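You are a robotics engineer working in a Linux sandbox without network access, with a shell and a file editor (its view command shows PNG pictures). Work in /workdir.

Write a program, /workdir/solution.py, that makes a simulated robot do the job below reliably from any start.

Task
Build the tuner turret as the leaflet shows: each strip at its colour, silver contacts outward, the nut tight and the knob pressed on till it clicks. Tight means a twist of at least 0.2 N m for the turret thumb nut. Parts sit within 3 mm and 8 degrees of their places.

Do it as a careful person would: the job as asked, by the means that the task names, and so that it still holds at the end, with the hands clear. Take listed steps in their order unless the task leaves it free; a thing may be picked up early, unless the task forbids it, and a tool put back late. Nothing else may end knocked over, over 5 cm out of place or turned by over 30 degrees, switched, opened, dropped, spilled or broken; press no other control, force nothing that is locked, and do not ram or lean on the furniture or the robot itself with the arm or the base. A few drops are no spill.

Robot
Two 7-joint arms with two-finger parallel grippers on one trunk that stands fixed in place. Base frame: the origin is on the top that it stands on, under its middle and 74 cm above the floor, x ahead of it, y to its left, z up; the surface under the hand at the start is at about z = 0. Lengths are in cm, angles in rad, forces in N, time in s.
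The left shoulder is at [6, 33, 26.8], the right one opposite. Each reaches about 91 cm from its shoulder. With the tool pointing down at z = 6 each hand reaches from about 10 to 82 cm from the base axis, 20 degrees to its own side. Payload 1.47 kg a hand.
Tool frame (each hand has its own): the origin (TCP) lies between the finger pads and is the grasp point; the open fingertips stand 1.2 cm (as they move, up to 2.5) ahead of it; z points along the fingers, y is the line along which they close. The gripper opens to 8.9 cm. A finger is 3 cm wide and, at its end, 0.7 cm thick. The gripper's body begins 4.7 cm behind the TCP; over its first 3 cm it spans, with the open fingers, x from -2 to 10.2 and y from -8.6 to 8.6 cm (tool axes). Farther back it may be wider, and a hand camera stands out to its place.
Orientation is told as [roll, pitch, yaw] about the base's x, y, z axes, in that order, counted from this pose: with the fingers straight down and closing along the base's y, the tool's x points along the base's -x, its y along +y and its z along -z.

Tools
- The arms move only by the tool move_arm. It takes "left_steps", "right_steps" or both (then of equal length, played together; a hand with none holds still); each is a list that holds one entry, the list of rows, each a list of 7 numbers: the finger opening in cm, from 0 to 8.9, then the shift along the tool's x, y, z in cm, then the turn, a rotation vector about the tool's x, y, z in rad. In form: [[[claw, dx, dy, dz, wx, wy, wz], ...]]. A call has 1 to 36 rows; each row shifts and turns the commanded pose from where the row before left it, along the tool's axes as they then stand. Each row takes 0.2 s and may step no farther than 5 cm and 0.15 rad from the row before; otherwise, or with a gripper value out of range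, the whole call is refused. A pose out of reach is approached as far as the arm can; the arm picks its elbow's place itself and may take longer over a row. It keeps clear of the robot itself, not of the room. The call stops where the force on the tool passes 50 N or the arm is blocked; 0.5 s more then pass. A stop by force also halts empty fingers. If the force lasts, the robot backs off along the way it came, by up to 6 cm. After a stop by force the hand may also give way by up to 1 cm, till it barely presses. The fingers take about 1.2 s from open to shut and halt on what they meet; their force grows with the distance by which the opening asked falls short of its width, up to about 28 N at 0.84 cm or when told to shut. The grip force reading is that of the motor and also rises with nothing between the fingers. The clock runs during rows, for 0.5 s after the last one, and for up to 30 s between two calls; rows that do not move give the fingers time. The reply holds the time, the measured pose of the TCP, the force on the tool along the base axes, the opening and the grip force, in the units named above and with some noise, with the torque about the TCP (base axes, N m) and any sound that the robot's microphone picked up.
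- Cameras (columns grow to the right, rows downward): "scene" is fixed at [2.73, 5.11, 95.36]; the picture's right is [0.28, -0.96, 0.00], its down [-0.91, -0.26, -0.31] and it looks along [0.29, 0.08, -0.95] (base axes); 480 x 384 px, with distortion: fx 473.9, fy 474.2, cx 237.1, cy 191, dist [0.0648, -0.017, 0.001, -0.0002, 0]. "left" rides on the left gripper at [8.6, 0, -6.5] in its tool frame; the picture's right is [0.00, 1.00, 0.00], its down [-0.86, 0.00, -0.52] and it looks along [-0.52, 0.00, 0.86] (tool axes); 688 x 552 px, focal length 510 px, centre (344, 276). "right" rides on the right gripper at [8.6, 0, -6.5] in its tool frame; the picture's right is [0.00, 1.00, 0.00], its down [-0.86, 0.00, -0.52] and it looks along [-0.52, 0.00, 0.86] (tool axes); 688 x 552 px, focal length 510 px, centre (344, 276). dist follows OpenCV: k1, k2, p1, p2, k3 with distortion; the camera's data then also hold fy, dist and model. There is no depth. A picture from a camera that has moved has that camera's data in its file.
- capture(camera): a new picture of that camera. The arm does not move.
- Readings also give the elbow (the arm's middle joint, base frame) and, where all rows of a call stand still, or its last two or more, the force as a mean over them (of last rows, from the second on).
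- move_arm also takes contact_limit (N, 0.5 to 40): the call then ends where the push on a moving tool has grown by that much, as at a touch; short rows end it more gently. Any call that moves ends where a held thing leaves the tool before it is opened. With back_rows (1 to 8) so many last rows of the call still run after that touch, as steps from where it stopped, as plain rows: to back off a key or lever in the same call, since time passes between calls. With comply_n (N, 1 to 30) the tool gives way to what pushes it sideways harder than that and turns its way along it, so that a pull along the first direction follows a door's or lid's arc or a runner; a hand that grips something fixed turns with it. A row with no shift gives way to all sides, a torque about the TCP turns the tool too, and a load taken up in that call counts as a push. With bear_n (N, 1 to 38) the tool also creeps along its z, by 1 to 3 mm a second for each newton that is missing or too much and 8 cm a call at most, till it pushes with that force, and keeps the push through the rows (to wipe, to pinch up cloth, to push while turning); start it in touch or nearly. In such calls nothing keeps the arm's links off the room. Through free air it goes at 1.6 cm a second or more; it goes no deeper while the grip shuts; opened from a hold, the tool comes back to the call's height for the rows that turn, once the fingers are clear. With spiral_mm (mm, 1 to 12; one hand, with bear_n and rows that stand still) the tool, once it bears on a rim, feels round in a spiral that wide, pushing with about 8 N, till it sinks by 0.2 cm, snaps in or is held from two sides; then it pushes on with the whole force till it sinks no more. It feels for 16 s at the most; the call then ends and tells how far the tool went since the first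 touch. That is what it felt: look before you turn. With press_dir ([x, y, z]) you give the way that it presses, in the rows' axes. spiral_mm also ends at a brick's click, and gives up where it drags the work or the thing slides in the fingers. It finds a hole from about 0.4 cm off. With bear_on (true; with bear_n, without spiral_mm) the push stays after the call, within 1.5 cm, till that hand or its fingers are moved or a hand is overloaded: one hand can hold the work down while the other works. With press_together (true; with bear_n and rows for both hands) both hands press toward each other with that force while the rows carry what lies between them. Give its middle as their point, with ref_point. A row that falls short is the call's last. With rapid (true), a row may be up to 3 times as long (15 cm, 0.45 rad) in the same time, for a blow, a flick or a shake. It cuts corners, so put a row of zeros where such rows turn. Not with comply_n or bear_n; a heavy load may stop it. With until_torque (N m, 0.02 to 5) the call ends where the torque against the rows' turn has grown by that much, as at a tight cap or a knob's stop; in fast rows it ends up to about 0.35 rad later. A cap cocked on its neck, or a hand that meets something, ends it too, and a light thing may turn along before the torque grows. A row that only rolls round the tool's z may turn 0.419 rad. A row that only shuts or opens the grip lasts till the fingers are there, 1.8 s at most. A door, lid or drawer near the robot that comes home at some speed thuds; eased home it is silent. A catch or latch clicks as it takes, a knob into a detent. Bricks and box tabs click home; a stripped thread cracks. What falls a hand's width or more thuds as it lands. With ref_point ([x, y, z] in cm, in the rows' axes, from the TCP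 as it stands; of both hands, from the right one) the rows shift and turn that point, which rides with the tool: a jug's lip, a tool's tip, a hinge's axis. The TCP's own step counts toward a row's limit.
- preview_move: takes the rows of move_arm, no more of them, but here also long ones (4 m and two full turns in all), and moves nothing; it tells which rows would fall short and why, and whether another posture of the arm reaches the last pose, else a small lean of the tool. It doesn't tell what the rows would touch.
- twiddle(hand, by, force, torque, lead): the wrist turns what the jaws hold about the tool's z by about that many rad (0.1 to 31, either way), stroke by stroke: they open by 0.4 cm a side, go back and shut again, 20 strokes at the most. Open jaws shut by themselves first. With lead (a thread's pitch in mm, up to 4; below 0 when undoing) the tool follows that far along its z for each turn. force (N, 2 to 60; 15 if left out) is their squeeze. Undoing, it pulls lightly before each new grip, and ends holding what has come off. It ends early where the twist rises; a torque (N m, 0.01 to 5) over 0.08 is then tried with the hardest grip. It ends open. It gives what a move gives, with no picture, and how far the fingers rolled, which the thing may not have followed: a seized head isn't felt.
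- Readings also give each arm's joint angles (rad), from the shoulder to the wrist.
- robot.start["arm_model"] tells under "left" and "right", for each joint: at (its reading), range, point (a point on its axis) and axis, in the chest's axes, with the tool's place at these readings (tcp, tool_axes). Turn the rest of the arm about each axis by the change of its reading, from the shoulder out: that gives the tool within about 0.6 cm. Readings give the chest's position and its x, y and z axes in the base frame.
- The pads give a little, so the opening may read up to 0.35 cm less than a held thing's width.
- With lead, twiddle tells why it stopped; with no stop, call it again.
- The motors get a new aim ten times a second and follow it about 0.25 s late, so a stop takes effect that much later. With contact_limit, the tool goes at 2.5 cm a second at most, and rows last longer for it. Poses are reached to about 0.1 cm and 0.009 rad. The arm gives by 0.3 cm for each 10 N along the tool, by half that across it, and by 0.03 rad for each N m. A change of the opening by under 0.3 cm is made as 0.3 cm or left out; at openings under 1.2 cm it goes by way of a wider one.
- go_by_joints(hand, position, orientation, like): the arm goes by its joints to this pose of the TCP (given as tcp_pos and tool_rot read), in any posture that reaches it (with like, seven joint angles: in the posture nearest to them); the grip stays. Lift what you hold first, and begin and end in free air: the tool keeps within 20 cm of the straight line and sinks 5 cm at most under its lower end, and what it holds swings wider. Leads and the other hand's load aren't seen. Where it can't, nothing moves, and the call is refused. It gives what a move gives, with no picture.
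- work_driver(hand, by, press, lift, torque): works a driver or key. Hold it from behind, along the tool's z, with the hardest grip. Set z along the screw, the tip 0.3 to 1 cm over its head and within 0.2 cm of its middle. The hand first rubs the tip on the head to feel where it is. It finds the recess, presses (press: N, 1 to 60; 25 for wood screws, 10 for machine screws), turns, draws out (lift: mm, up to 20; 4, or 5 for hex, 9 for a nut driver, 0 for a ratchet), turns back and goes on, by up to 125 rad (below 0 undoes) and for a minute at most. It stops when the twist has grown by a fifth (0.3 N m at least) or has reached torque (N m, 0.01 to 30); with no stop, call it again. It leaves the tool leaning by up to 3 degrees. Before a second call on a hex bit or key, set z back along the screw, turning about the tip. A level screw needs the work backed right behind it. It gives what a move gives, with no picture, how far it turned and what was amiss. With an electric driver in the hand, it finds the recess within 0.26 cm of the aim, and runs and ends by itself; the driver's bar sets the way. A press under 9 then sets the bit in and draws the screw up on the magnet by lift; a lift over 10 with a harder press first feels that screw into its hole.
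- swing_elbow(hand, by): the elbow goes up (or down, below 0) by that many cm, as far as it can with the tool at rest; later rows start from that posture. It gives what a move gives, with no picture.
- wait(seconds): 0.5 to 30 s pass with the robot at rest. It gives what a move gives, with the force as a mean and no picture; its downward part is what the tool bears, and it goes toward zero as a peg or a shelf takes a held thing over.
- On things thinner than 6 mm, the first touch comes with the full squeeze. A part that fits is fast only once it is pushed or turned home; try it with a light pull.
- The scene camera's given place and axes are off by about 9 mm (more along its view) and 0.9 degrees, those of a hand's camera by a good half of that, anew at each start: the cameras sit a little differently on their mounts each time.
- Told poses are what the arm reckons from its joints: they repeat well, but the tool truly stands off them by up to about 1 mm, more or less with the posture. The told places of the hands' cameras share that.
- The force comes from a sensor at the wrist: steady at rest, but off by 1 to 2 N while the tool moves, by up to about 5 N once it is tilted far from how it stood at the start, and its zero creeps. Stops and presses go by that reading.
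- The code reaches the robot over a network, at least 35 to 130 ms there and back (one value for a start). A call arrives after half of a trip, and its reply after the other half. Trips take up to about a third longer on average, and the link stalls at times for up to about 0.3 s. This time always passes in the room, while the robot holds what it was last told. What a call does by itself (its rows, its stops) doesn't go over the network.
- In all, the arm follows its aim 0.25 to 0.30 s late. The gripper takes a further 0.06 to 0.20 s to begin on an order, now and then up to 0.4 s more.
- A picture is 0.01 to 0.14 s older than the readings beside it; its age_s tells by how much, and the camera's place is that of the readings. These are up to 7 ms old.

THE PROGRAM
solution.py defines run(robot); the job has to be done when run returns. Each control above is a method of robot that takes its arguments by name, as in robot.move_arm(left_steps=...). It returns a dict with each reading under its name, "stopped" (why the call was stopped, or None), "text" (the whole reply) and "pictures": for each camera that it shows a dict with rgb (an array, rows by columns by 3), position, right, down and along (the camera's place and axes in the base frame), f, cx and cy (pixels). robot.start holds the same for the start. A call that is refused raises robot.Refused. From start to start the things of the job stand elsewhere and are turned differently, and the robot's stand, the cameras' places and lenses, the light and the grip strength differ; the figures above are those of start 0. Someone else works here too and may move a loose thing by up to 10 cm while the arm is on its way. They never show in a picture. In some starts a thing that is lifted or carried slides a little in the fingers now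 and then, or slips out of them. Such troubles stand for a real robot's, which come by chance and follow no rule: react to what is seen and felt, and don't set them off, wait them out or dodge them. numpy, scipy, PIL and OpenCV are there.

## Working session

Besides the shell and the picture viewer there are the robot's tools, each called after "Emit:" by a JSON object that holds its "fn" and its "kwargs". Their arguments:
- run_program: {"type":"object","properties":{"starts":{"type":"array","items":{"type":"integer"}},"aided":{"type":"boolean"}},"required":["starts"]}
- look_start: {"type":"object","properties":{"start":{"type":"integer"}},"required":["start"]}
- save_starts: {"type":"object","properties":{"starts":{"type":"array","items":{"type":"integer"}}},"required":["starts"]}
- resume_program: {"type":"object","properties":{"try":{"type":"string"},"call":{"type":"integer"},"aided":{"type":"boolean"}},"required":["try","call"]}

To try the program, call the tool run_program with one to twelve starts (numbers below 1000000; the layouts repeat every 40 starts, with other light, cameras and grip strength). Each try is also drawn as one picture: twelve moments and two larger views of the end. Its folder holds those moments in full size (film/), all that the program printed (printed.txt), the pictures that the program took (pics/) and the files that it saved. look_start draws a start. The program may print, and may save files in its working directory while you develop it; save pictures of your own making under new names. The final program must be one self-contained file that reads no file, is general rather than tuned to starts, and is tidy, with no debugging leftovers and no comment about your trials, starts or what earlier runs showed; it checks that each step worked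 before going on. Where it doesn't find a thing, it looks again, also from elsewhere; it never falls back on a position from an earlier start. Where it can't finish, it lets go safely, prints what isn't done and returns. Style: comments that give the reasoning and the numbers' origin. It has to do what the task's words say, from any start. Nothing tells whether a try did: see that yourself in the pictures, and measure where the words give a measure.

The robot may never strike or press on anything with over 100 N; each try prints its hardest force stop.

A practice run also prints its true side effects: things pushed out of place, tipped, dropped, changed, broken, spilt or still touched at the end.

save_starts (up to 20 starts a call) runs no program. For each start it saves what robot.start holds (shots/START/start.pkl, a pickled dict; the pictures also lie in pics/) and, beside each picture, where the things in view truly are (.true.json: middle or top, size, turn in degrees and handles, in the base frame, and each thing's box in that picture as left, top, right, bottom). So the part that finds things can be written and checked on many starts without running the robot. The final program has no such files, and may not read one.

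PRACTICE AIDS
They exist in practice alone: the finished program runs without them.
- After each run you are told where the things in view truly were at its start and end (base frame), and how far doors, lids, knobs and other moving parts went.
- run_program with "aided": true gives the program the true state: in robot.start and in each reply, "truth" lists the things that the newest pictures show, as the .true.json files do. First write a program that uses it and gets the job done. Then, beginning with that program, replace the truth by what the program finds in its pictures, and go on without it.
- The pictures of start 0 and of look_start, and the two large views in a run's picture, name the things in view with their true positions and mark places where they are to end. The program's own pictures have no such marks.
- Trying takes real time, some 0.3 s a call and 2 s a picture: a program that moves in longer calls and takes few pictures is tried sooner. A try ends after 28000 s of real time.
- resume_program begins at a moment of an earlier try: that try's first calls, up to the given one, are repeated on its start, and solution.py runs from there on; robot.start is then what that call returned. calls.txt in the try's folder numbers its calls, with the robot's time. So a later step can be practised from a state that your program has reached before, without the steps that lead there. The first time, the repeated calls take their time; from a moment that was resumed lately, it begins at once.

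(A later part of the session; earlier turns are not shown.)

Emit:
{"fn": "run_program", "kwargs": {"starts": [1000,1001,1002,1003,1004,1005,1006,1007,1008,1009,1010,1011]}}

```text
start 1000: the program ran to its end; ended at 1087 s after 607 calls; force stops 0; side effects: none; picture: runs/048_start1000/film.png
truly, at the start (base frame, cm): red channel strip middle [23.5, 24.4, 3.9], turned -115.0 degrees; orange channel strip middle [24.0, 37.4, 3.9], turned -115.0 degrees; yellow channel strip middle [26.8, 31.7, 3.9], turned -115.0 degrees; green channel strip middle [29.7, 26.0, 3.9], turned -115.0 degrees; blue channel strip middle [18.9, 26.5, 3.9], turned -115.0 degrees; purple channel strip middle [33.1, 33.2, 3.9], turned -115.0 degrees; grey channel strip middle [22.3, 33.8, 3.9], turned -115.0 degrees; white channel strip middle [25.1, 28.1, 3.9], turned -115.0 degrees; brown channel strip middle [28.0, 22.3, 3.9], turned -115.0 degrees; black channel strip middle [28.5, 35.3, 3.9], turned -115.0 degrees; pink channel strip middle [31.4, 29.6, 3.9], turned -115.0 degrees; teal channel strip middle [20.6, 30.2, 3.9], turned -115.0 degrees; retaining plate middle [42.8, 8.1, 0.7], turned 145.0 degrees; detent star middle [37.6, -10.2, 0.6], turned 19.0 degrees; nylon collar middle [27.4, -4.5, 0.5], turned -37.0 degrees; turret thumb nut middle [27.7, -12.3, 0.7], turned 65.0 degrees
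truly, at the end (base frame, cm): red channel strip middle [23.7, 8.0, 6.2], turned -90.0 degrees; orange channel strip middle [24.1, 9.6, 6.2], turned -119.0 degrees; yellow channel strip middle [25.4, 10.8, 6.2], turned -151.0 degrees; green channel strip middle [27.0, 11.3, 6.2], turned -180.0 degrees; blue channel strip middle [28.7, 10.8, 6.2], turned 153.0 degrees; purple channel strip middle [29.8, 9.6, 6.2], turned 122.0 degrees; grey channel strip middle [30.3, 8.0, 6.2], turned 92.0 degrees; white channel strip middle [29.9, 6.3, 6.2], turned 58.0 degrees; brown channel strip middle [28.7, 5.1, 6.2], turned 30.0 degrees; black channel strip middle [27.0, 4.7, 6.2], turned 1.0 degrees; pink channel strip middle [25.3, 5.1, 6.2], turned -30.0 degrees; teal channel strip middle [24.2, 6.4, 6.2], turned -60.0 degrees; retaining plate middle [27.0, 8.0, 10.4], turned 157.0 degrees; detent star middle [27.0, 8.0, 11.6], turned 60.0 degrees; nylon collar middle [27.0, 8.0, 12.7], turned -8.0 degrees; turret thumb nut middle [27.0, 8.0, 13.9], turned 76.0 degrees

start 1001: the program ran to its end; ended at 1338 s after 699 calls; force stops 0; side effects: none; picture: runs/048_start1001/film.png
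truly, at the start (base frame, cm): red channel strip middle [30.0, 19.4, 3.9], turned -71.0 degrees; orange channel strip middle [21.4, 29.2, 3.9], turned -71.0 degrees; yellow channel strip middle [27.4, 27.0, 3.9], turned -71.0 degrees; green channel strip middle [33.5, 24.8, 3.9], turned -71.0 degrees; blue channel strip middle [25.2, 17.8, 3.9], turned -71.0 degrees; purple channel strip middle [30.9, 32.3, 3.9], turned -71.0 degrees; grey channel strip middle [22.7, 25.4, 3.9], turned -71.0 degrees; white channel strip middle [28.7, 23.2, 3.9], turned -71.0 degrees; brown channel strip middle [34.7, 21.0, 3.9], turned -71.0 degrees; black channel strip middle [26.2, 30.7, 3.9], turned -71.0 degrees; pink channel strip middle [32.2, 28.5, 3.9], turned -71.0 degrees; teal channel strip middle [24.0, 21.6, 3.9], turned -71.0 degrees; retaining plate middle [2.8, -10.3, 0.7], turned -117.0 degrees; detent star middle [28.1, -10.8, 0.6], turned -29.0 degrees; turret thumb nut middle [21.1, -13.1, 0.7], turned -112.0 degrees; channel knob middle [11.6, -11.4, 1.0], turned -118.0 degrees
truly, at the end (base frame, cm): red channel strip middle [18.7, 3.0, 6.2], turned -90.0 degrees; orange channel strip middle [19.2, 4.7, 6.2], turned -120.0 degrees; yellow channel strip middle [20.4, 5.8, 6.2], turned -149.0 degrees; green channel strip middle [22.0, 6.3, 6.2], turned 178.0 degrees; blue channel strip middle [23.7, 5.9, 6.2], turned 149.0 degrees; purple channel strip middle [24.9, 4.7, 6.2], turned 120.0 degrees; grey channel strip middle [25.3, 3.0, 6.2], turned 89.0 degrees; white channel strip middle [24.8, 1.3, 6.2], turned 61.0 degrees; brown channel strip middle [23.7, 0.2, 6.2], turned 30.0 degrees; black channel strip middle [22.0, -0.3, 6.2], turned -1.0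 degrees; pink channel strip middle [20.4, 0.2, 6.2], turned -30.0 degrees; teal channel strip middle [19.2, 1.3, 6.2], turned -60.0 degrees; retaining plate middle [22.0, 3.0, 10.4], turned -116.0 degrees; detent star middle [22.0, 3.0, 11.6], turned -1.0 degrees; nylon collar middle [22.0, 3.0, 12.7], turned 58.0 degrees; turret thumb nut middle [22.0, 3.0, 13.9], turned -97.0 degrees

start 1002: the program ran to its end; ended at 1005 s after 598 calls; force stops 0; side effects: none; picture: runs/048_start1002/film.png
truly, at the start (base frame, cm): red channel strip middle [26.1, 39.4, 3.9], turned -94.0 degrees; yellow channel strip middle [26.7, 47.4, 3.9], turned -94.0 degrees; green channel strip middle [31.4, 43.0, 3.9], turned -94.0 degrees; purple channel strip middle [32.0, 50.9, 3.9], turned -94.0 degrees; white channel strip middle [26.4, 43.4, 3.9], turned -94.0 degrees; brown channel strip middle [31.1, 39.0, 3.9], turned -94.0 degrees; black channel strip middle [27.0, 51.3, 3.9], turned -94.0 degrees; pink channel strip middle [31.7, 47.0, 3.9], turned -94.0 degrees; retaining plate middle [34.9, 13.1, 0.7], turned -121.0 degrees; detent star middle [44.0, 38.8, 0.6], turned 170.0 degrees; nylon collar middle [38.4, 29.7, 0.5], turned 78.0 degrees; turret thumb nut middle [5.3, 21.5, 0.7], turned -128.0 degrees; channel knob middle [24.8, 7.8, 1.0], turned -124.0 degrees; strip block middle [26.4, 45.4, 1.5], turned -94.0 degrees; turret drum middle [27.0, 28.0, 8.1], turned -90.0 degrees; ion trap middle [30.7, -6.5, 0.5], turned 0.0 degrees
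truly, at the end (base frame, cm): red channel strip middle [23.7, 28.0, 6.2], turned -90.0 degrees; orange channel strip middle [24.1, 29.7, 6.2], turned -119.0 degrees; yellow channel strip middle [25.3, 30.9, 6.2], turned -150.0 degrees; grey channel strip middle [30.2, 28.1, 6.2], turned 90.0 degrees; white channel strip middle [29.8, 26.4, 6.2], turned 60.0 degrees; brown channel strip middle [28.6, 25.2, 6.2], turned 29.0 degrees; black channel strip middle [26.9, 24.8, 6.2], turned 0.0 degrees; pink channel strip middle [25.3, 25.2, 6.2], turned -32.0 degrees; teal channel strip middle [24.1, 26.5, 6.2], turned -58.0 degrees; retaining plate middle [26.9, 28.1, 10.4], turned -91.0 degrees; detent star middle [27.0, 28.1, 11.6], turned 180.0 degrees; nylon collar middle [26.9, 28.1, 12.7], turned 82.0 degrees; channel knob middle [26.9, 28.1, 15.8], turned -97.0 degrees

start 1003: the program ran to its end; ended at 1136 s after 612 calls; force stops 0; side effects: none; picture: runs/048_start1003/film.png
truly, at the start (base frame, cm): red channel strip middle [31.1, 17.9, 3.9], turned -89.0 degrees; orange channel strip middle [25.9, 29.8, 3.9], turned -89.0 degrees; yellow channel strip middle [31.0, 25.9, 3.9], turned -89.0 degrees; green channel strip middle [36.0, 22.0, 3.9], turned -89.0 degrees; blue channel strip middle [26.1, 17.8, 3.9], turned -89.0 degrees; purple channel strip middle [35.9, 30.0, 3.9], turned -89.0 degrees; grey channel strip middle [26.0, 25.8, 3.9], turned -89.0 degrees; white channel strip middle [31.0, 21.9, 3.9], turned -89.0 degrees; brown channel strip middle [36.1, 18.0, 3.9], turned -89.0 degrees; black channel strip middle [30.9, 29.9, 3.9], turned -89.0 degrees; pink channel strip middle [36.0, 26.0, 3.9], turned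 -89.0 degrees; teal channel strip middle [26.0, 21.8, 3.9], turned -89.0 degrees; retaining plate middle [33.9, -16.8, 0.7], turned 45.0 degrees; detent star middle [36.6, -5.6, 0.6], turned -156.0 degrees; nylon collar middle [12.4, -23.5, 0.5], turned -132.0 degrees; turret thumb nut middle [22.4, -14.1, 0.7], turned -145.0 degrees
truly, at the end (base frame, cm): red channel strip middle [18.7, 3.0, 6.2], turned -90.0 degrees; orange channel strip middle [19.1, 4.6, 6.2], turned -117.0 degrees; yellow channel strip middle [20.3, 5.9, 6.2], turned -150.0 degrees; green channel strip middle [22.0, 6.3, 6.2], turned 178.0 degrees; blue channel strip middle [23.6, 5.8, 6.2], turned 150.0 degrees; purple channel strip middle [24.9, 4.7, 6.2], turned 121.0 degrees; grey channel strip middle [25.3, 3.0, 6.2], turned 91.0 degrees; white channel strip middle [24.9, 1.3, 6.2], turned 60.0 degrees; brown channel strip middle [23.6, 0.1, 6.2], turned 30.0 degrees; black channel strip middle [22.0, -0.3, 6.2], turned 1.0 degrees; pink channel strip middle [20.3, 0.2, 6.2], turned -29.0 degrees; teal channel strip middle [19.2, 1.3, 6.2], turned -63.0 degrees; retaining plate middle [22.0, 3.0, 10.4], turned 66.0 degrees; detent star middle [22.0, 3.0, 11.6], turned -121.0 degrees; turret thumb nut middle [22.0, 3.0, 13.9], turned -132.0 degrees; channel knob middle [22.0, 3.0, 15.8], turned -31.0 degrees

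start 1004: the program ran to its end; ended at 1055 s after 613 calls; force stops 0; side effects: none; picture: runs/048_start1004/film.png
truly, at the start (base frame, cm): red channel strip middle [29.5, 43.6, 3.9], turned -109.0 degrees; orange channel strip middle [28.6, 56.6, 3.9], turned -109.0 degrees; yellow channel strip middle [32.0, 51.2, 3.9], turned -109.0 degrees; green channel strip middle [35.5, 45.8, 3.9], turned -109.0 degrees; blue channel strip middle [24.7, 45.2, 3.9], turned -109.0 degrees; purple channel strip middle [38.0, 53.4, 3.9], turned -109.0 degrees; grey channel strip middle [27.3, 52.8, 3.9], turned -109.0 degrees; white channel strip middle [30.7, 47.4, 3.9], turned -109.0 degrees; brown channel strip middle [34.2, 42.0, 3.9], turned -109.0 degrees; black channel strip middle [33.3, 55.0, 3.9], turned -109.0 degrees; pink channel strip middle [36.7, 49.6, 3.9], turned -109.0 degrees; teal channel strip middle [26.0, 49.0, 3.9], turned -109.0 degrees; retaining plate middle [38.3, 5.0, 0.7], turned -66.0 degrees; detent star middle [20.1, 6.2, 0.6], turned -161.0 degrees; nylon collar middle [35.2, 18.0, 0.5], turned -26.0 degrees; turret thumb nut middle [13.9, 21.4, 0.7], turned 120.0 degrees
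truly, at the end (base frame, cm): red channel strip middle [23.7, 28.0, 6.2], turned -89.0 degrees; orange channel strip middle [24.2, 29.7, 6.2], turned -120.0 degrees; yellow channel strip middle [25.4, 30.8, 6.2], turned -150.0 degrees; green channel strip middle [27.0, 31.3, 6.2], turned -180.0 degrees; blue channel strip middle [28.7, 30.8, 6.2], turned 153.0 degrees; grey channel strip middle [30.3, 28.0, 6.2], turned 90.0 degrees; white channel strip middle [29.8, 26.4, 6.2], turned 59.0 degrees; brown channel strip middle [28.6, 25.1, 6.2], turned 30.0 degrees; black channel strip middle [27.0, 24.7, 6.2], turned -1.0 degrees; pink channel strip middle [25.3, 25.1, 6.2], turned -29.0 degrees; teal channel strip middle [24.2, 26.4, 6.2], turned -59.0 degrees; retaining plate middle [27.1, 28.0, 10.4], turned -37.0 degrees; detent star middle [27.0, 28.0, 11.6], turned -151.0 degrees; nylon collar middle [27.0, 28.0, 12.7], turned -23.0 degrees; turret thumb nut middle [27.0, 28.0, 13.9], turned 134.0 degrees; channel knob middle [27.0, 28.0, 15.8], turned -159.0 degrees

start 1005: the program ran to its end; ended at 1134 s after 614 calls; force stops 0; side effects: none; picture: runs/048_start1005/film.png
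truly, at the start (base frame, cm): red channel strip middle [24.6, 24.2, 3.9], turned -93.0 degrees; orange channel strip middle [20.1, 36.4, 3.9], turned -93.0 degrees; yellow channel strip middle [24.9, 32.2, 3.9], turned -93.0 degrees; green channel strip middle [29.7, 28.0, 3.9], turned -93.0 degrees; blue channel strip middle [19.6, 24.4, 3.9], turned -93.0 degrees; purple channel strip middle [30.1, 35.9, 3.9], turned -93.0 degrees; grey channel strip middle [19.9, 32.4, 3.9], turned -93.0 degrees; white channel strip middle [24.7, 28.2, 3.9], turned -93.0 degrees; brown channel strip middle [29.6, 24.0, 3.9], turned -93.0 degrees; black channel strip middle [25.1, 36.2, 3.9], turned -93.0 degrees; pink channel strip middle [29.9, 32.0, 3.9], turned -93.0 degrees; teal channel strip middle [19.7, 28.4, 3.9], turned -93.0 degrees; retaining plate middle [23.1, -10.0, 0.7], turned -175.0 degrees; detent star middle [30.7, -14.4, 0.6], turned -175.0 degrees; nylon collar middle [36.5, 16.5, 0.5], turned -134.0 degrees; turret thumb nut middle [15.0, -1.8, 0.7], turned 125.0 degrees
truly, at the end (base frame, cm): red channel strip middle [23.7, 8.0, 6.2], turned -89.0 degrees; orange channel strip middle [24.1, 9.6, 6.2], turned -121.0 degrees; yellow channel strip middle [25.4, 10.9, 6.2], turned -150.0 degrees; green channel strip middle [27.0, 11.3, 6.2], turned -180.0 degrees; blue channel strip middle [28.7, 10.8, 6.2], turned 150.0 degrees; purple channel strip middle [29.8, 9.6, 6.2], turned 120.0 degrees; grey channel strip middle [30.3, 8.0, 6.2], turned 89.0 degrees; white channel strip middle [29.9, 6.3, 6.2], turned 60.0 degrees; brown channel strip middle [28.6, 5.1, 6.2], turned 30.0 degrees; black channel strip middle [27.0, 4.7, 6.2], turned 1.0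 degrees; pink channel strip middle [25.3, 5.1, 6.2], turned -30.0 degrees; teal channel strip middle [24.2, 6.3, 6.2], turned -58.0 degrees; retaining plate middle [27.0, 8.0, 10.4], turned -145.0 degrees; detent star middle [27.0, 8.0, 11.6], turned -151.0 degrees; channel knob middle [27.0, 8.0, 15.8], turned -63.0 degrees

start 1006: the program ran to its end; ended at 1063 s after 619 calls; force stops 0; side effects: none; picture: runs/048_start1006/film.png
truly, at the start (base frame, cm): red channel strip middle [18.3, 43.1, 3.9], turned -123.0 degrees; orange channel strip middle [20.7, 55.8, 3.9], turned -123.0 degrees; yellow channel strip middle [22.7, 49.8, 3.9], turned -123.0 degrees; green channel strip middle [24.6, 43.7, 3.9], turned -123.0 degrees; blue channel strip middle [14.1, 45.8, 3.9], turned -123.0 degrees; purple channel strip middle [29.1, 50.3, 3.9], turned -123.0 degrees; grey channel strip middle [18.5, 52.5, 3.9], turned -123.0 degrees; white channel strip middle [20.5, 46.4, 3.9], turned -123.0 degrees; brown channel strip middle [22.4, 40.3, 3.9], turned -123.0 degrees; black channel strip middle [24.9, 53.1, 3.9], turned -123.0 degrees; pink channel strip middle [26.9, 47.0, 3.9], turned -123.0 degrees; teal channel strip middle [16.3, 49.2, 3.9], turned -123.0 degrees; retaining plate middle [38.0, 2.3, 0.7], turned 75.0 degrees; detent star middle [41.3, 29.2, 0.6], turned 63.0 degrees; nylon collar middle [29.8, 14.1, 0.5], turned -54.0 degrees; turret thumb nut middle [23.3, 9.0, 0.7], turned 52.0 degrees
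truly, at the end (base frame, cm): red channel strip middle [23.7, 28.0, 6.2], turned -92.0 degrees; orange channel strip middle [24.1, 29.6, 6.2], turned -123.0 degrees; yellow channel strip middle [25.4, 30.8, 6.2], turned -152.0 degrees; green channel strip middle [27.0, 31.3, 6.2], turned -179.0 degrees; blue channel strip middle [28.6, 30.9, 6.2], turned 150.0 degrees; purple channel strip middle [29.9, 29.7, 6.2], turned 120.0 degrees; grey channel strip middle [30.3, 28.0, 6.2], turned 90.0 degrees; white channel strip middle [29.9, 26.4, 6.2], turned 61.0 degrees; brown channel strip middle [28.6, 25.2, 6.2], turned 30.0 degrees; black channel strip middle [27.0, 24.7, 6.2], turned 0.0 degrees; pink channel strip middle [25.4, 25.2, 6.2], turned -29.0 degrees; teal channel strip middle [24.2, 26.4, 6.2], turned -62.0 degrees; retaining plate middle [27.0, 28.0, 10.4], turned 104.0 degrees; detent star middle [27.0, 28.0, 11.6], turned 90.0 degrees; nylon collar middle [27.0, 28.0, 12.7], turned -23.0 degrees; turret thumb nut middle [27.0, 28.0, 13.9], turned 66.0 degrees

start 1007: the program ran to its end; ended at 1043 s after 609 calls; force stops 0; side effects: none; picture: runs/048_start1007/film.png
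truly, at the start (base frame, cm): red channel strip middle [23.1, 22.1, 3.9], turned -87.0 degrees; orange channel strip middle [17.5, 33.8, 3.9], turned -87.0 degrees; yellow channel strip middle [22.7, 30.0, 3.9], turned -87.0 degrees; green channel strip middle [27.9, 26.3, 3.9], turned -87.0 degrees; blue channel strip middle [18.1, 21.8, 3.9], turned -87.0 degrees; purple channel strip middle [27.5, 34.3, 3.9], turned -87.0 degrees; grey channel strip middle [17.7, 29.8, 3.9], turned -87.0 degrees; white channel strip middle [22.9, 26.1, 3.9], turned -87.0 degrees; brown channel strip middle [28.1, 22.3, 3.9], turned -87.0 degrees; black channel strip middle [22.5, 34.0, 3.9], turned -87.0 degrees; pink channel strip middle [27.7, 30.3, 3.9], turned -87.0 degrees; teal channel strip middle [17.9, 25.8, 3.9], turned -87.0 degrees; retaining plate middle [27.7, -17.3, 0.7], turned 111.0 degrees; detent star middle [35.5, -7.8, 0.6], turned -4.0 degrees; nylon collar middle [25.3, -8.3, 0.5], turned 102.0 degrees; turret thumb nut middle [9.9, 6.3, 0.7], turned -166.0 degrees
truly, at the end (base frame, cm): red channel strip middle [23.7, 8.0, 6.2], turned -90.0 degrees; orange channel strip middle [24.2, 9.6, 6.2], turned -120.0 degrees; yellow channel strip middle [25.3, 10.9, 6.2], turned -149.0 degrees; green channel strip middle [27.0, 11.3, 6.2], turned 178.0 degrees; blue channel strip middle [28.6, 10.8, 6.2], turned 150.0 degrees; purple channel strip middle [29.9, 9.7, 6.2], turned 120.0 degrees; grey channel strip middle [30.3, 8.0, 6.2], turned 90.0 degrees; white channel strip middle [29.8, 6.3, 6.2], turned 59.0 degrees; brown channel strip middle [28.7, 5.1, 6.2], turned 27.0 degrees; black channel strip middle [27.0, 4.7, 6.2], turned -1.0 degrees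; pink channel strip middle [25.3, 5.2, 6.2], turned -30.0 degrees; teal channel strip middle [24.1, 6.4, 6.2], turned -62.0 degrees; retaining plate middle [27.0, 8.0, 10.4], turned 142.0 degrees; detent star middle [27.0, 8.0, 11.6], turned 31.0 degrees; nylon collar middle [27.0, 8.0, 12.7], turned 132.0 degrees; turret thumb nut middle [27.0, 8.0, 13.9], turned 149.0 degrees

start 1008: the program ran to its end; ended at 1012 s after 589 calls; force stops 0; side effects: none; picture: runs/048_start1008/film.png
truly, at the start (base frame, cm): red channel strip middle [24.9, 21.4, 3.9], turned -86.0 degrees; orange channel strip middle [19.0, 33.0, 3.9], turned -86.0 degrees; yellow channel strip middle [24.3, 29.4, 3.9], turned -86.0 degrees; green channel strip middle [29.5, 25.8, 3.9], turned -86.0 degrees; blue channel strip middle [19.9, 21.0, 3.9], turned -86.0 degrees; purple channel strip middle [28.9, 33.8, 3.9], turned -86.0 degrees; grey channel strip middle [19.3, 29.0, 3.9], turned -86.0 degrees; white channel strip middle [24.6, 25.4, 3.9], turned -86.0 degrees; brown channel strip middle [29.9, 21.8, 3.9], turned -86.0 degrees; black channel strip middle [23.9, 33.4, 3.9], turned -86.0 degrees; pink channel strip middle [29.2, 29.8, 3.9], turned -86.0 degrees; teal channel strip middle [19.6, 25.0, 3.9], turned -86.0 degrees; retaining plate middle [37.6, -14.3, 0.7], turned 162.0 degrees; detent star middle [40.2, -1.8, 0.6], turned 168.0 degrees; nylon collar middle [33.0, -2.5, 0.5], turned -20.0 degrees; turret thumb nut middle [26.9, -11.0, 0.7], turned -27.0 degrees
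truly, at the end (base frame, cm): red channel strip middle [23.7, 8.0, 6.2], turned -91.0 degrees; orange channel strip middle [24.2, 9.6, 6.2], turned -120.0 degrees; yellow channel strip middle [25.3, 10.9, 6.2], turned -150.0 degrees; green channel strip middle [27.0, 11.3, 6.2], turned 176.0 degrees; blue channel strip middle [28.6, 10.9, 6.2], turned 150.0 degrees; purple channel strip middle [29.9, 9.6, 6.2], turned 123.0 degrees; grey channel strip middle [30.3, 8.0, 6.2], turned 91.0 degrees; white channel strip middle [29.9, 6.4, 6.2], turned 59.0 degrees; brown channel strip middle [28.6, 5.1, 6.2], turned 30.0 degrees; black channel strip middle [27.0, 4.7, 6.2], turned 1.0 degrees; pink channel strip middle [25.3, 5.1, 6.2], turned -30.0 degrees; teal channel strip middle [24.2, 6.3, 6.2], turned -60.0 degrees; retaining plate middle [27.0, 8.0, 10.4], turned -169.0 degrees; detent star middle [27.0, 8.0, 11.6], turned 179.0 degrees; nylon collar middle [27.0, 7.9, 12.7], turned 8.0 degrees; turret thumb nut middle [27.0, 8.0, 13.9], turned -45.0 degrees

start 1009: the program ran to its end; ended at 1088 s after 612 calls; force stops 0; side effects: none; picture: runs/048_start1009/film.png
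truly, at the start (base frame, cm): red channel strip middle [30.6, 32.3, 3.9], turned -115.0 degrees; orange channel strip middle [31.2, 45.3, 3.9], turned -115.0 degrees; yellow channel strip middle [34.0, 39.5, 3.9], turned -115.0 degrees; green channel strip middle [36.8, 33.7, 3.9], turned -115.0 degrees; blue channel strip middle [26.1, 34.4, 3.9], turned -115.0 degrees; purple channel strip middle [40.3, 41.0, 3.9], turned -115.0 degrees; grey channel strip middle [29.5, 41.6, 3.9], turned -115.0 degrees; white channel strip middle [32.3, 35.9, 3.9], turned -115.0 degrees; brown channel strip middle [35.1, 30.1, 3.9], turned -115.0 degrees; black channel strip middle [35.7, 43.1, 3.9], turned -115.0 degrees; pink channel strip middle [38.5, 37.4, 3.9], turned -115.0 degrees; teal channel strip middle [27.8, 38.0, 3.9], turned -115.0 degrees; retaining plate middle [25.0, 0.2, 0.7], turned -79.0 degrees; detent star middle [40.5, -9.0, 0.6], turned 177.0 degrees; nylon collar middle [34.8, -5.2, 0.5], turned 102.0 degrees; turret thumb nut middle [16.0, 18.7, 0.7], turned 127.0 degrees
truly, at the end (base frame, cm): red channel strip middle [23.7, 18.0, 6.2], turned -91.0 degrees; orange channel strip middle [24.2, 19.6, 6.2], turned -120.0 degrees; yellow channel strip middle [25.4, 20.8, 6.2], turned -151.0 degrees; green channel strip middle [27.0, 21.3, 6.2], turned -180.0 degrees; blue channel strip middle [28.6, 20.9, 6.2], turned 150.0 degrees; grey channel strip middle [30.4, 18.0, 6.2], turned 90.0 degrees; white channel strip middle [29.8, 16.4, 6.2], turned 60.0 degrees; brown channel strip middle [28.7, 15.1, 6.2], turned 33.0 degrees; black channel strip middle [27.1, 14.6, 6.2], turned 0.0 degrees; pink channel strip middle [25.3, 15.1, 6.2], turned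 -28.0 degrees; teal channel strip middle [24.1, 16.4, 6.2], turned -60.0 degrees; retaining plate middle [27.1, 18.0, 10.4], turned -53.0 degrees; detent star middle [27.0, 18.0, 11.6], turned -152.0 degrees; nylon collar middle [27.0, 17.9, 12.7], turned 129.0 degrees; turret thumb nut middle [27.0, 18.0, 13.9], turned 112.0 degrees; channel knob middle [27.0, 18.0, 15.8], turned -6.0 degrees

start 1010: the program ran to its end; ended at 1073 s after 617 calls; force stops 0; side effects: none; picture: runs/048_start1010/film.png
truly, at the start (base frame, cm): red channel strip middle [23.3, 16.8, 3.9], turned -113.0 degrees; orange channel strip middle [23.3, 29.8, 3.9], turned -113.0 degrees; yellow channel strip middle [26.4, 24.2, 3.9], turned -113.0 degrees; green channel strip middle [29.4, 18.5, 3.9], turned -113.0 degrees; blue channel strip middle [18.7, 18.7, 3.9], turned -113.0 degrees; purple channel strip middle [32.5, 25.9, 3.9], turned -113.0 degrees; grey channel strip middle [21.8, 26.1, 3.9], turned -113.0 degrees; white channel strip middle [24.8, 20.5, 3.9], turned -113.0 degrees; brown channel strip middle [27.9, 14.8, 3.9], turned -113.0 degrees; black channel strip middle [27.9, 27.8, 3.9], turned -113.0 degrees; pink channel strip middle [31.0, 22.2, 3.9], turned -113.0 degrees; teal channel strip middle [20.2, 22.4, 3.9], turned -113.0 degrees; retaining plate middle [23.9, -20.2, 0.7], turned 86.0 degrees; detent star middle [24.6, -9.7, 0.6], turned -29.0 degrees; nylon collar middle [28.4, -26.8, 0.5], turned 90.0 degrees; turret thumb nut middle [9.3, -5.2, 0.7], turned 2.0 degrees
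truly, at the end (base frame, cm): red channel strip middle [18.7, 3.0, 6.2], turned -89.0 degrees; orange channel strip middle [19.1, 4.6, 6.2], turned -120.0 degrees; yellow channel strip middle [20.4, 5.8, 6.2], turned -151.0 degrees; green channel strip middle [22.0, 6.3, 6.2], turned 179.0 degrees; blue channel strip middle [23.6, 5.9, 6.2], turned 150.0 degrees; purple channel strip middle [24.8, 4.7, 6.2], turned 116.0 degrees; grey channel strip middle [25.3, 3.0, 6.2], turned 89.0 degrees; white channel strip middle [24.9, 1.3, 6.2], turned 64.0 degrees; brown channel strip middle [23.7, 0.1, 6.2], turned 28.0 degrees; black channel strip middle [22.0, -0.3, 6.2], turned 0.0 degrees; pink channel strip middle [20.4, 0.1, 6.2], turned -29.0 degrees; teal channel strip middle [19.2, 1.3, 6.2], turned -61.0 degrees; retaining plate middle [22.0, 3.0, 10.4], turned 115.0 degrees; detent star middle [22.0, 3.0, 11.6], turned 0.0 degrees; nylon collar middle [22.0, 3.0, 12.7], turned 142.0 degrees; turret thumb nut middle [22.0, 3.0, 13.9], turned -8.0 degrees

start 1011: the program ran to its end; ended at 1281 s after 549 calls; force stops 0; side effects: none; picture: runs/048_start1011/film.png
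truly, at the start (base frame, cm): red channel strip middle [28.9, 23.9, 3.9], turned -89.0 degrees; orange channel strip middle [23.7, 35.8, 3.9], turned -89.0 degrees; yellow channel strip middle [28.8, 31.9, 3.9], turned -89.0 degrees; green channel strip middle [33.9, 28.0, 3.9], turned -89.0 degrees; blue channel strip middle [23.9, 23.8, 3.9], turned -89.0 degrees; purple channel strip middle [33.7, 36.0, 3.9], turned -89.0 degrees; grey channel strip middle [23.8, 31.8, 3.9], turned -89.0 degrees; white channel strip middle [28.9, 27.9, 3.9], turned -89.0 degrees; brown channel strip middle [33.9, 24.0, 3.9], turned -89.0 degrees; black channel strip middle [28.7, 35.9, 3.9], turned -89.0 degrees; pink channel strip middle [33.8, 32.0, 3.9], turned -89.0 degrees; teal channel strip middle [23.9, 27.8, 3.9], turned -89.0 degrees; retaining plate middle [32.8, -12.6, 0.7], turned -147.0 degrees; detent star middle [39.4, 8.1, 0.6], turned -41.0 degrees; nylon collar middle [39.9, 19.6, 0.5], turned -130.0 degrees; turret thumb nut middle [12.9, 8.1, 0.7], turned 158.0 degrees
truly, at the end (base frame, cm): red channel strip middle [40.5, 23.9, 0.6], turned 68.0 degrees; orange channel strip middle [23.7, 35.8, 3.9], turned -89.0 degrees; yellow channel strip middle [28.8, 31.9, 3.9], turned -89.0 degrees; green channel strip middle [33.8, 28.0, 3.9], turned -89.0 degrees; blue channel strip middle [23.9, 23.8, 3.9], turned -89.0 degrees; purple channel strip middle [33.7, 36.0, 3.9], turned -89.0 degrees; grey channel strip middle [23.8, 31.8, 3.9], turned -89.0 degrees; white channel strip middle [28.8, 27.9, 3.9], turned -89.0 degrees; brown channel strip middle [33.9, 24.0, 3.9], turned -89.0 degrees; black channel strip middle [28.7, 35.9, 3.9], turned -89.0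 degrees; pink channel strip middle [33.8, 32.0, 3.9], turned -89.0 degrees; teal channel strip middle [23.9, 27.8, 3.9], turned -89.0 degrees; retaining plate middle [32.8, -12.6, 0.7], turned -147.0 degrees; detent star middle [39.4, 8.1, 0.6], turned -41.0 degrees; nylon collar middle [39.9, 19.6, 0.5], turned -130.0 degrees; turret thumb nut middle [12.9, 8.1, 0.7], turned 158.0 degrees
Stopped: the red strip can't be stood up. Not done: red strip, orange strip, yellow strip, green strip, blue strip, purple strip, grey strip, white strip, brown strip, black strip, pink strip, teal strip, retaining plate, detent star, nylon collar, thumb nut, knob.
```

```bash
cd /workdir; ls runs/048_start1011 runs/048_start1011/film | head -40; ls runs/048_start1011/pics | wc -l; head -c 1200 runs/048_start1000/calls.txt; echo; tail -25 runs/048_start1000/calls.txt | cut -c1-220
```

```text
runs/048_start1011:
calls.txt
film
film.png
pics
printed.txt
solution.py

runs/048_start1011/film:
00_0s.png
01_35s.png
02_69s.png
03_105s.png
04_151s.png
05_219s.png
06_368s.png
07_533s.png
08_792s.png
09_950s.png
10_1114s.png
11_1281s.png
192
1 1.9 s go_by_joints
2 3.3 s go_by_joints
3 5.4 s go_by_joints
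4 7.5 s go_by_joints
5 8.8 s go_by_joints
6 10.1 s go_by_joints
7 11.3 s go_by_joints
8 12.2 s move_arm
9 13.4 s go_by_joints
10 14.5 s go_by_joints
11 15.7 s wait
12 15.8 s capture
13 17.7 s go_by_joints
14 18.8 s wait
15 18.9 s capture
16 21.1 s go_by_joints
17 22.5 s go_by_joints
18 23.3 s move_arm
19 24.6 s go_by_joints
20 26.7 s go_by_joints
21 28.1 s go_by_joints
22 29.2 s wait
23 29.3 s capture
24 35.6 s go_by_joints
25 36.7 s wait
26 36.8 s capture
27 39.4 s move_arm
28 42.4 s go_by_joints
29 44.1 s go_by_joints
30 45.9 s go_by_joints
31 47.7 s go_by_joints
32 49.4 s go_by_joints
33 51.2 s go_by_joints
34 52.3 s wait
35 52.4 s capture
36 54.1 s go_by_joints
37 55.8 s go_by_joints
38 56.9 s wait
39 57.0 s capture
40 58.9 s go_by_joints
41 60.6 s go_by_joints
42 61.7 s wait
43 61.8 s capture
44 63.6 s go_by_joints
45 65.4 s go_by_joints
46 66.5 s wait
47 66.6 s capture
48 68.9 s go_by_joints
49 69.8 s go_by_joints
50 70.9 s wait
51 71.0 s capture
52 74.0 s go_by_joints
53 75.3 s go_by_joints
54 77.3 s go_by_joints
55 78.6 s go_by_joints
56 80.8 s go_by_joints
57 82.1 s go_by_joints
58 83.5 s go_by_joints
59 85.5 s
583 1049.0 s move_arm
584 1051.7 s go_by_joints
585 1053.1 s go_by_joints
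586 1054.3 s go_by_joints
587 1055.4 s wait
588 1055.6 s capture
589 1056.7 s move_arm
590 1059.2 s move_arm
591 1060.2 s move_arm
592 1061.3 s move_arm
593 1062.2 s move_arm
594 1066.4 s move_arm
595 1067.4 s go_by_joints
596 1068.5 s wait
597 1068.6 s capture
598 1072.0 s move_arm
599 1075.6 s move_arm
600 1076.5 s move_arm
601 1077.4 s move_arm
602 1078.9 s go_by_joints
603 1080.7 s go_by_joints
604 1082.9 s go_by_joints
605 1084.2 s go_by_joints
606 1085.7 s go_by_joints
607 1087.0 s go_by_joints
```

View /workdir/runs/048_start1011/film.png

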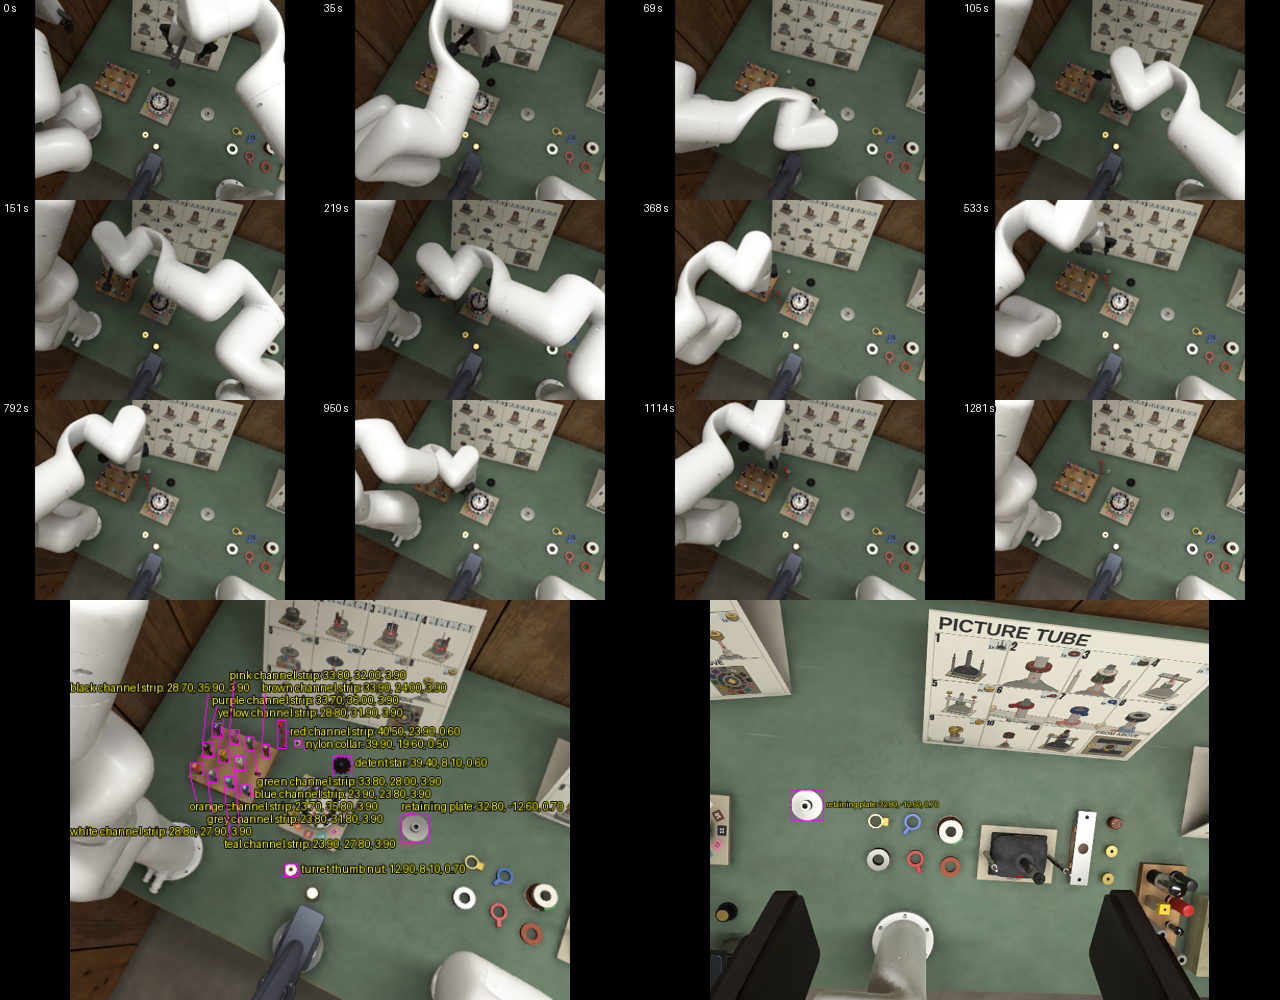

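```bash
cd /workdir && ls runs/048_start1000/pics | tail -4; cat runs/048_start10*/printed.txt | cut -c1-100; python - <<'E'
import cv2,glob,json,numpy as np
ims=[]
for d in sorted(glob.glob('/workdir/runs/048_start10*'))[:11]:
    f=cv2.imread(d+'/film.png')[600:1000,70:570]
    p=sorted(glob.glob(d+'/pics/*.png'))[-1]; im=cv2.imread(p)
    im=cv2.resize(im[60:460,144:544],(300,300),interpolation=cv2.INTER_AREA)
    cv2.putText(im,d[-4:],(4,18),0,0.6,(0,255,255),2); ims.append(im)
ims.append(ims[0]*0)
cv2.imwrite('/workdir/viz/t.png',np.vstack([np.hstack(ims[i:i+4]) for i in (0,4,8)]))
ims=[]
for d in sorted(glob.glob('/workdir/runs/048_start10*'))[:11]:
    im=cv2.imread(sorted(glob.glob(d+'/film/*.png'))[-1]); im=cv2.resize(im,(400,320),interpolation=cv2.INTER_AREA)
    cv2.putText(im,d[-4:],(4,18),0,0.6,(0,255,255),2); ims.append(im)
ims.append(ims[0]*0)
cv2.imwrite('/workdir/viz/t2.png',np.vstack([np.hstack(ims[i:i+4]) for i in (0,4,8)]))
E
```

```text
646_right.json
646_right.png
656_right.json
656_right.png
Stopped: the red strip can't be stood up. Not done: red strip, orange strip, yellow strip, green str
```

View /workdir/viz/t.png

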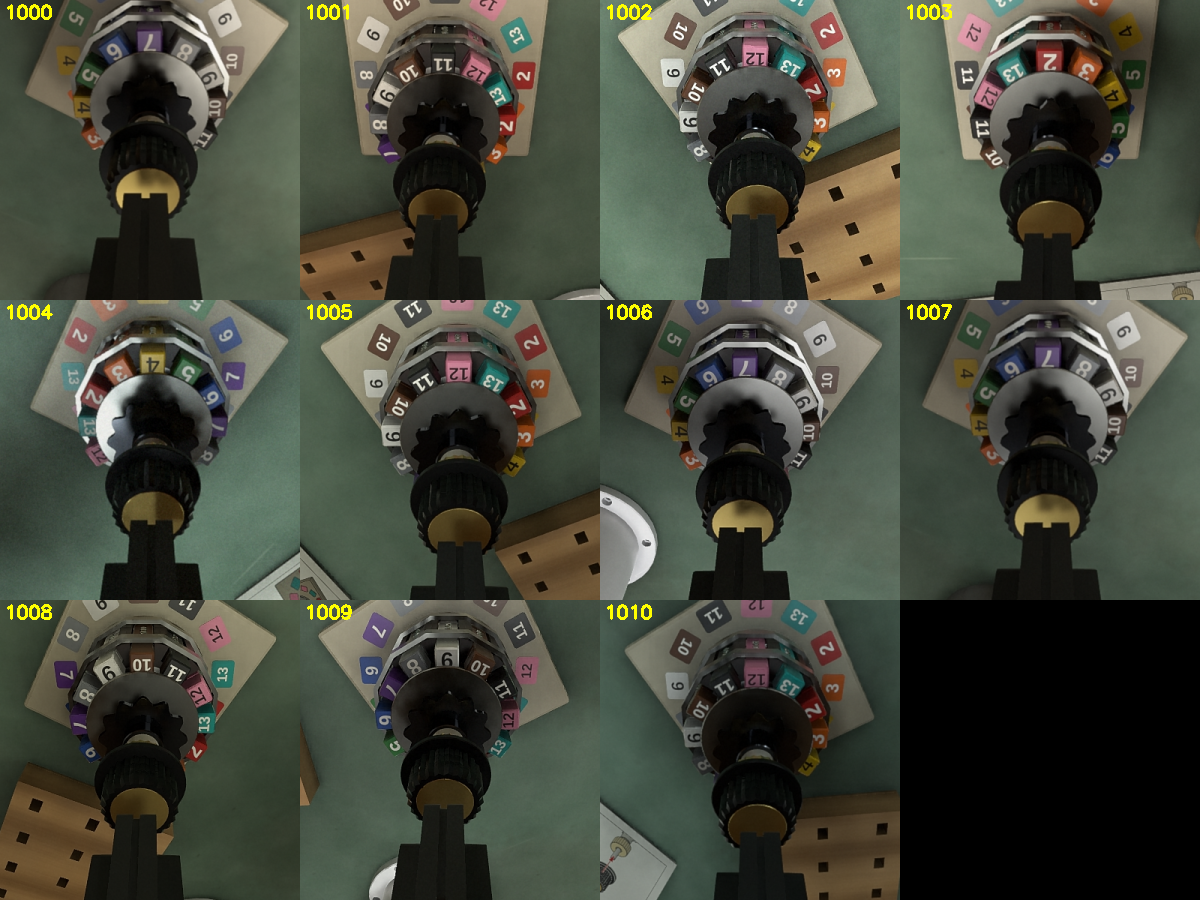

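View /workdir/viz/t2.png

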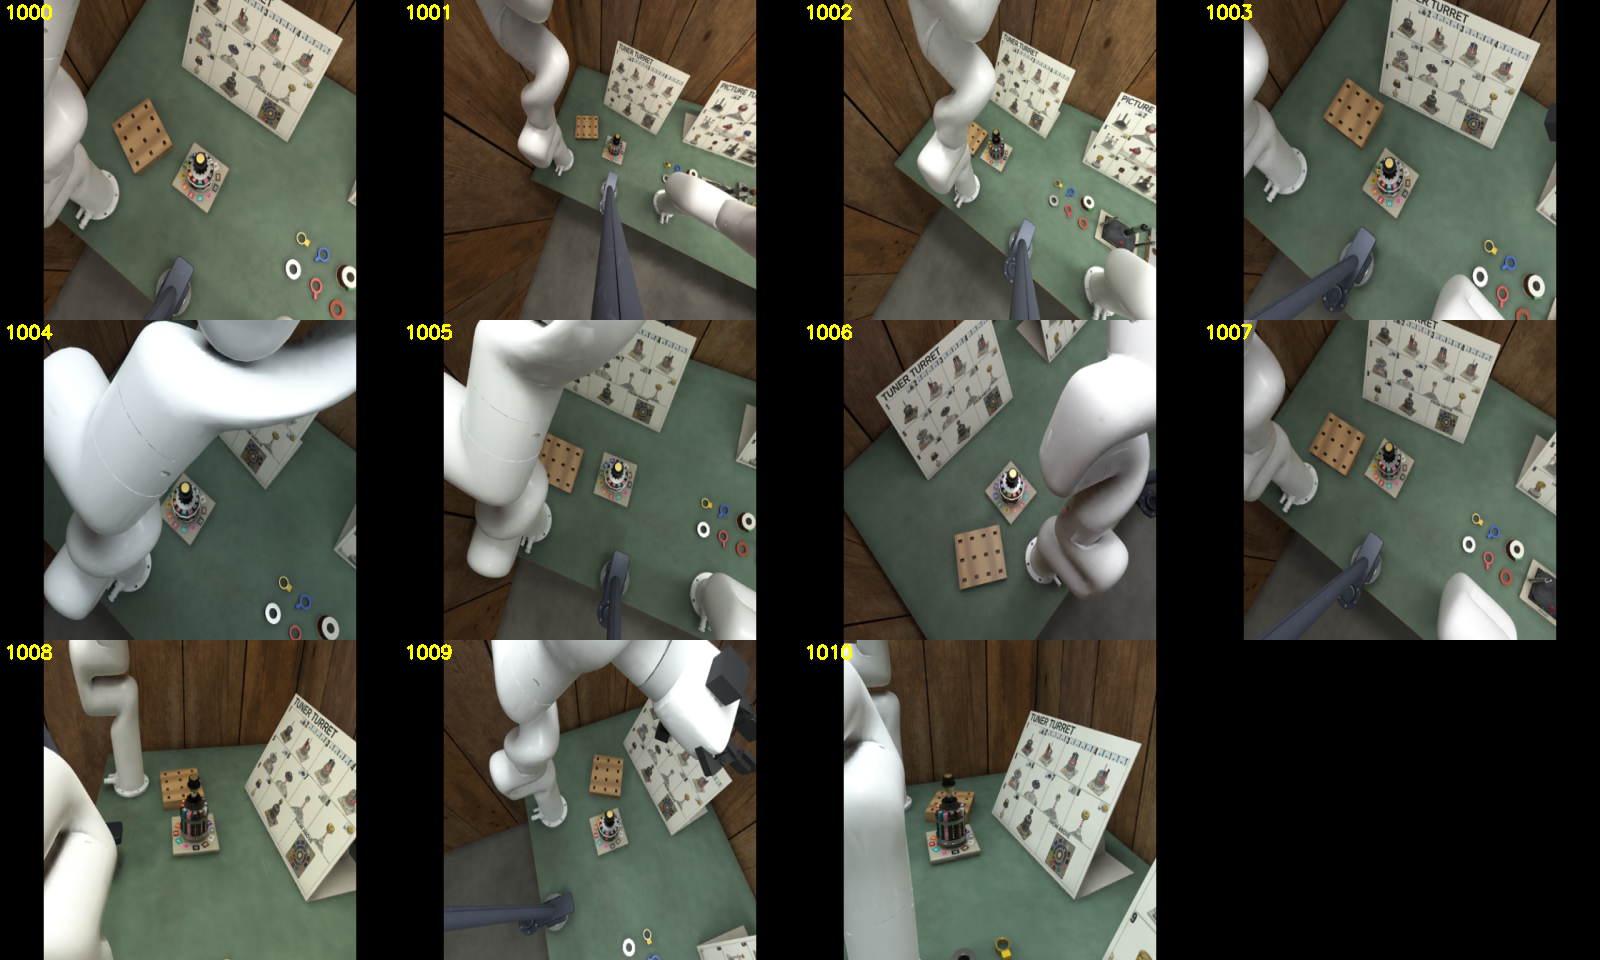

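```bash
cd /workdir && ls runs/048_start1011/pics/*.png | sed 's/.*\///;s/.png//' | tr '\n' ' '; cat runs/048_start1011/pics/$(ls runs/048_start1011/pics | grep json | sed -n 30p) | head -c 700; echo; python - <<'E'
import re
L=[l.split() for l in open('/workdir/runs/048_start1011/calls.txt')]
print(' '.join(f"{l[0]}:{float(l[1]):.0f}{l[3][0]}" for l in L if l[3] in('move_arm',) and int(l[0])>100))
E
cat dev/hooks.py | head -70
```

```text
000_left 000_right 000_scene 014_right 018_right 028_left 032_left 043_left 048_left 053_left 058_left 063_left 075_right 084_right 089_right 094_right 100_right 113_left 116_left 130_right 146_right 151_right 158_right 163_right 169_right 173_right 179_right 194_right 207_left 212_left 216_left 222_left 226_left 231_left 245_left 251_left 255_left 260_left 266_left 270_left 275_left 288_left 295_left 299_left 303_left 309_left 313_left 318_left 330_left 336_left 341_left 345_left 350_left 355_left 360_left 373_left 380_left 385_left 389_left 394_left 398_left 403_left 415_left 421_left 425_left 429_left 435_left 439_left 444_left 449_left 452_left 455_left 459_left 462_left 466_left 478_left 484_left 488_left 492_left 497_left 502_left 507_left 523_left 526_left 530_left 534_left 539_left 543_left 549_left 561_left 569_left 573_left 577_left 582_left 586_left 591_left {"position": [32.01, 6.09, 38.73], "right": [-0.7996, -0.6005, 0.0015], "down": [-0.5523, 0.7362, 0.3912], "along": [-0.236, 0.3119, -0.9204], "f": 509.8, "cx": 344.0, "cy": 276.0, "age_s": 0.042}
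101:144m 105:150m 108:152m 109:154m 110:156m 111:156m 112:158m 115:162m 116:164m 150:256m 152:260m 153:266m 154:270m 155:271m 156:273m 157:275m 197:368m 200:372m 201:379m 202:383m 203:384m 204:386m 205:388m 237:475m 239:478m 240:485m 241:488m 242:490m 243:491m 244:494m 277:581m 279:583m 280:590m 281:594m 282:595m 283:596m 284:599m 316:686m 318:689m 319:695m 320:699m 321:700m 322:702m 323:704m 357:792m 359:794m 360:801m 361:805m 362:806m 363:808m 364:810m 417:941m 419:944m 420:950m 421:954m 422:955m 423:957m 424:960m 456:1043m 461:1051m 462:1058m 463:1062m 464:1062m 465:1064m 466:1067m 496:1148m 498:1150m 499:1157m 500:1161m 501:1162m 502:1163m 503:1166m 537:1256m 539:1258m 540:1265m 541:1269m 542:1270m 543:1271m
import pickle
np.set_printoptions(precision=2,suppress=True,linewidth=220)
_N=[0]; _LOG=open('log.txt','w'); TAG=['']; TRUTH={}
def log(*a): print(*a,file=_LOG,flush=True)
def keep(rig,hand,reply):
    _N[0]+=1; pic=dict(reply['pictures'][hand]); name=f'v{_N[0]:03d}_{hand}_{TAG[0]}'
    for t in reply.get('truth') or []: TRUTH[t['name']]=t
    cv2.imwrite(name+'.png',pic.pop('rgb')[:,:,::-1])
    pickle.dump(dict(pic=pic,tcp=rig.pose(hand)[0],hand=hand,opening=rig.opening(hand),truth=reply.get('truth'),mount=rig.lens[hand].mount.copy(),gain=rig.lens[hand].gain.copy(),q=rig.joints(hand),hold=(rig.holds[hand].offset,rig.holds[hand].axes) if hand in rig.holds else None),open(name+'.pkl','wb'))
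    log('picture',name)
_call=Rig.call
def _logged(self,control,**k):
    try: o=_call(self,control,**k)
    except Setback:
        log('LOST in',control,self.now['time_s'],self.now['stopped'],[l[:160] for l in self.now['text'].split('\n') if 'heard' in l]); raise
    extra=[l[:160] for l in o['text'].split('\n') if not any(l.startswith(x) for x in('time_s','left_','right_','chest','left joints','right joints','head','stops so'))]
    h=k.get('hand') or ('left' if 'left_steps' in k else 'right')
    if control!='wait' and (control!='go_by_joints' or extra):
        log(f"  {control} {h} t={o['time_s']} p={o[h+'_tcp_pos']} F={o[h+'_ft_force']} o={o[h+'_opening']}",{a:b for a,b in k.items() if 'steps' not in a and a not in('press_dir','like','orientation','hand')} or '',extra or '')
    for hand,hold in self.holds.items():
        t=truth_of(hold.thing,{t['name']:t for t in o.get('truth') or []})
        if t:
            tool=self.pose(hand); A=tool[1]@hold.axes; e=(np.array(t['centre'])-hold.underside(tool)-A[:,2]*t['size'][2]/2)@tool[1]
            dt=t['tilt']-np.degrees(np.arccos(np.clip(A[2,2],-1,1)))
            if norm(e-getattr(hold,'_e',0))>0.25 or abs(dt-getattr(hold,'_t',0))>3:
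                log('SLID',hold.thing.name,o['time_s'],control,e,'dtilt',round(dt),t['centre'],'open',o[hand+'_opening']); hold._e=e; hold._t=dt
    if any('leant' in l for l in extra): print('LEANT',o['time_s'],extra)
    return o
Rig.call=_logged
def tag(name): TAG[0]=name.replace(' strip','').split()[-1]; log('=====',name)
def compare(thing,hold=None,tool=None):
    key=thing.name.replace(' strip',' channel')
    for n,t in TRUTH.items():
        if n.startswith(key) or (key.split()[-1] in n and 'channel' not in key):
            if hold is None: mid=thing.place+UP*t['size'][2]/2; yaw=thing.yaw
            else: A=tool[1]@hold.axes; mid=hold.underside(tool)+A[:,2]*t['size'][2]/2; yaw=np.arctan2(A[1,0],A[0,0])
            e=np.array(t['centre'])-mid
            log('TRUTH',n,'held' if hold else 'lying','err',e if hold is None else e@tool[1],'tilt',t.get('tilt'),'dyaw',round(np.degrees(wrap(np.radians(t['yaw']-90)-yaw,PI/6)),1))

def truth_of(thing,T):
    key=thing.name.replace(' strip',' channel')
    for n,t in T.items():
        if n.startswith(key) or (key.split()[-1] in n and 'channel' not in key): return t

def compare_stray(strip,s):
    t=truth_of(strip,TRUTH)
    log('STRAY',strip.name,'score',round(s.score,2),'side',s.side,'hole',bool(s.hole),s.pose,*(('err',s.pose[:3]-t['centre'],'tilt',round(np.degrees(s.pose[4])),t['tilt']) if t else ()))
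```

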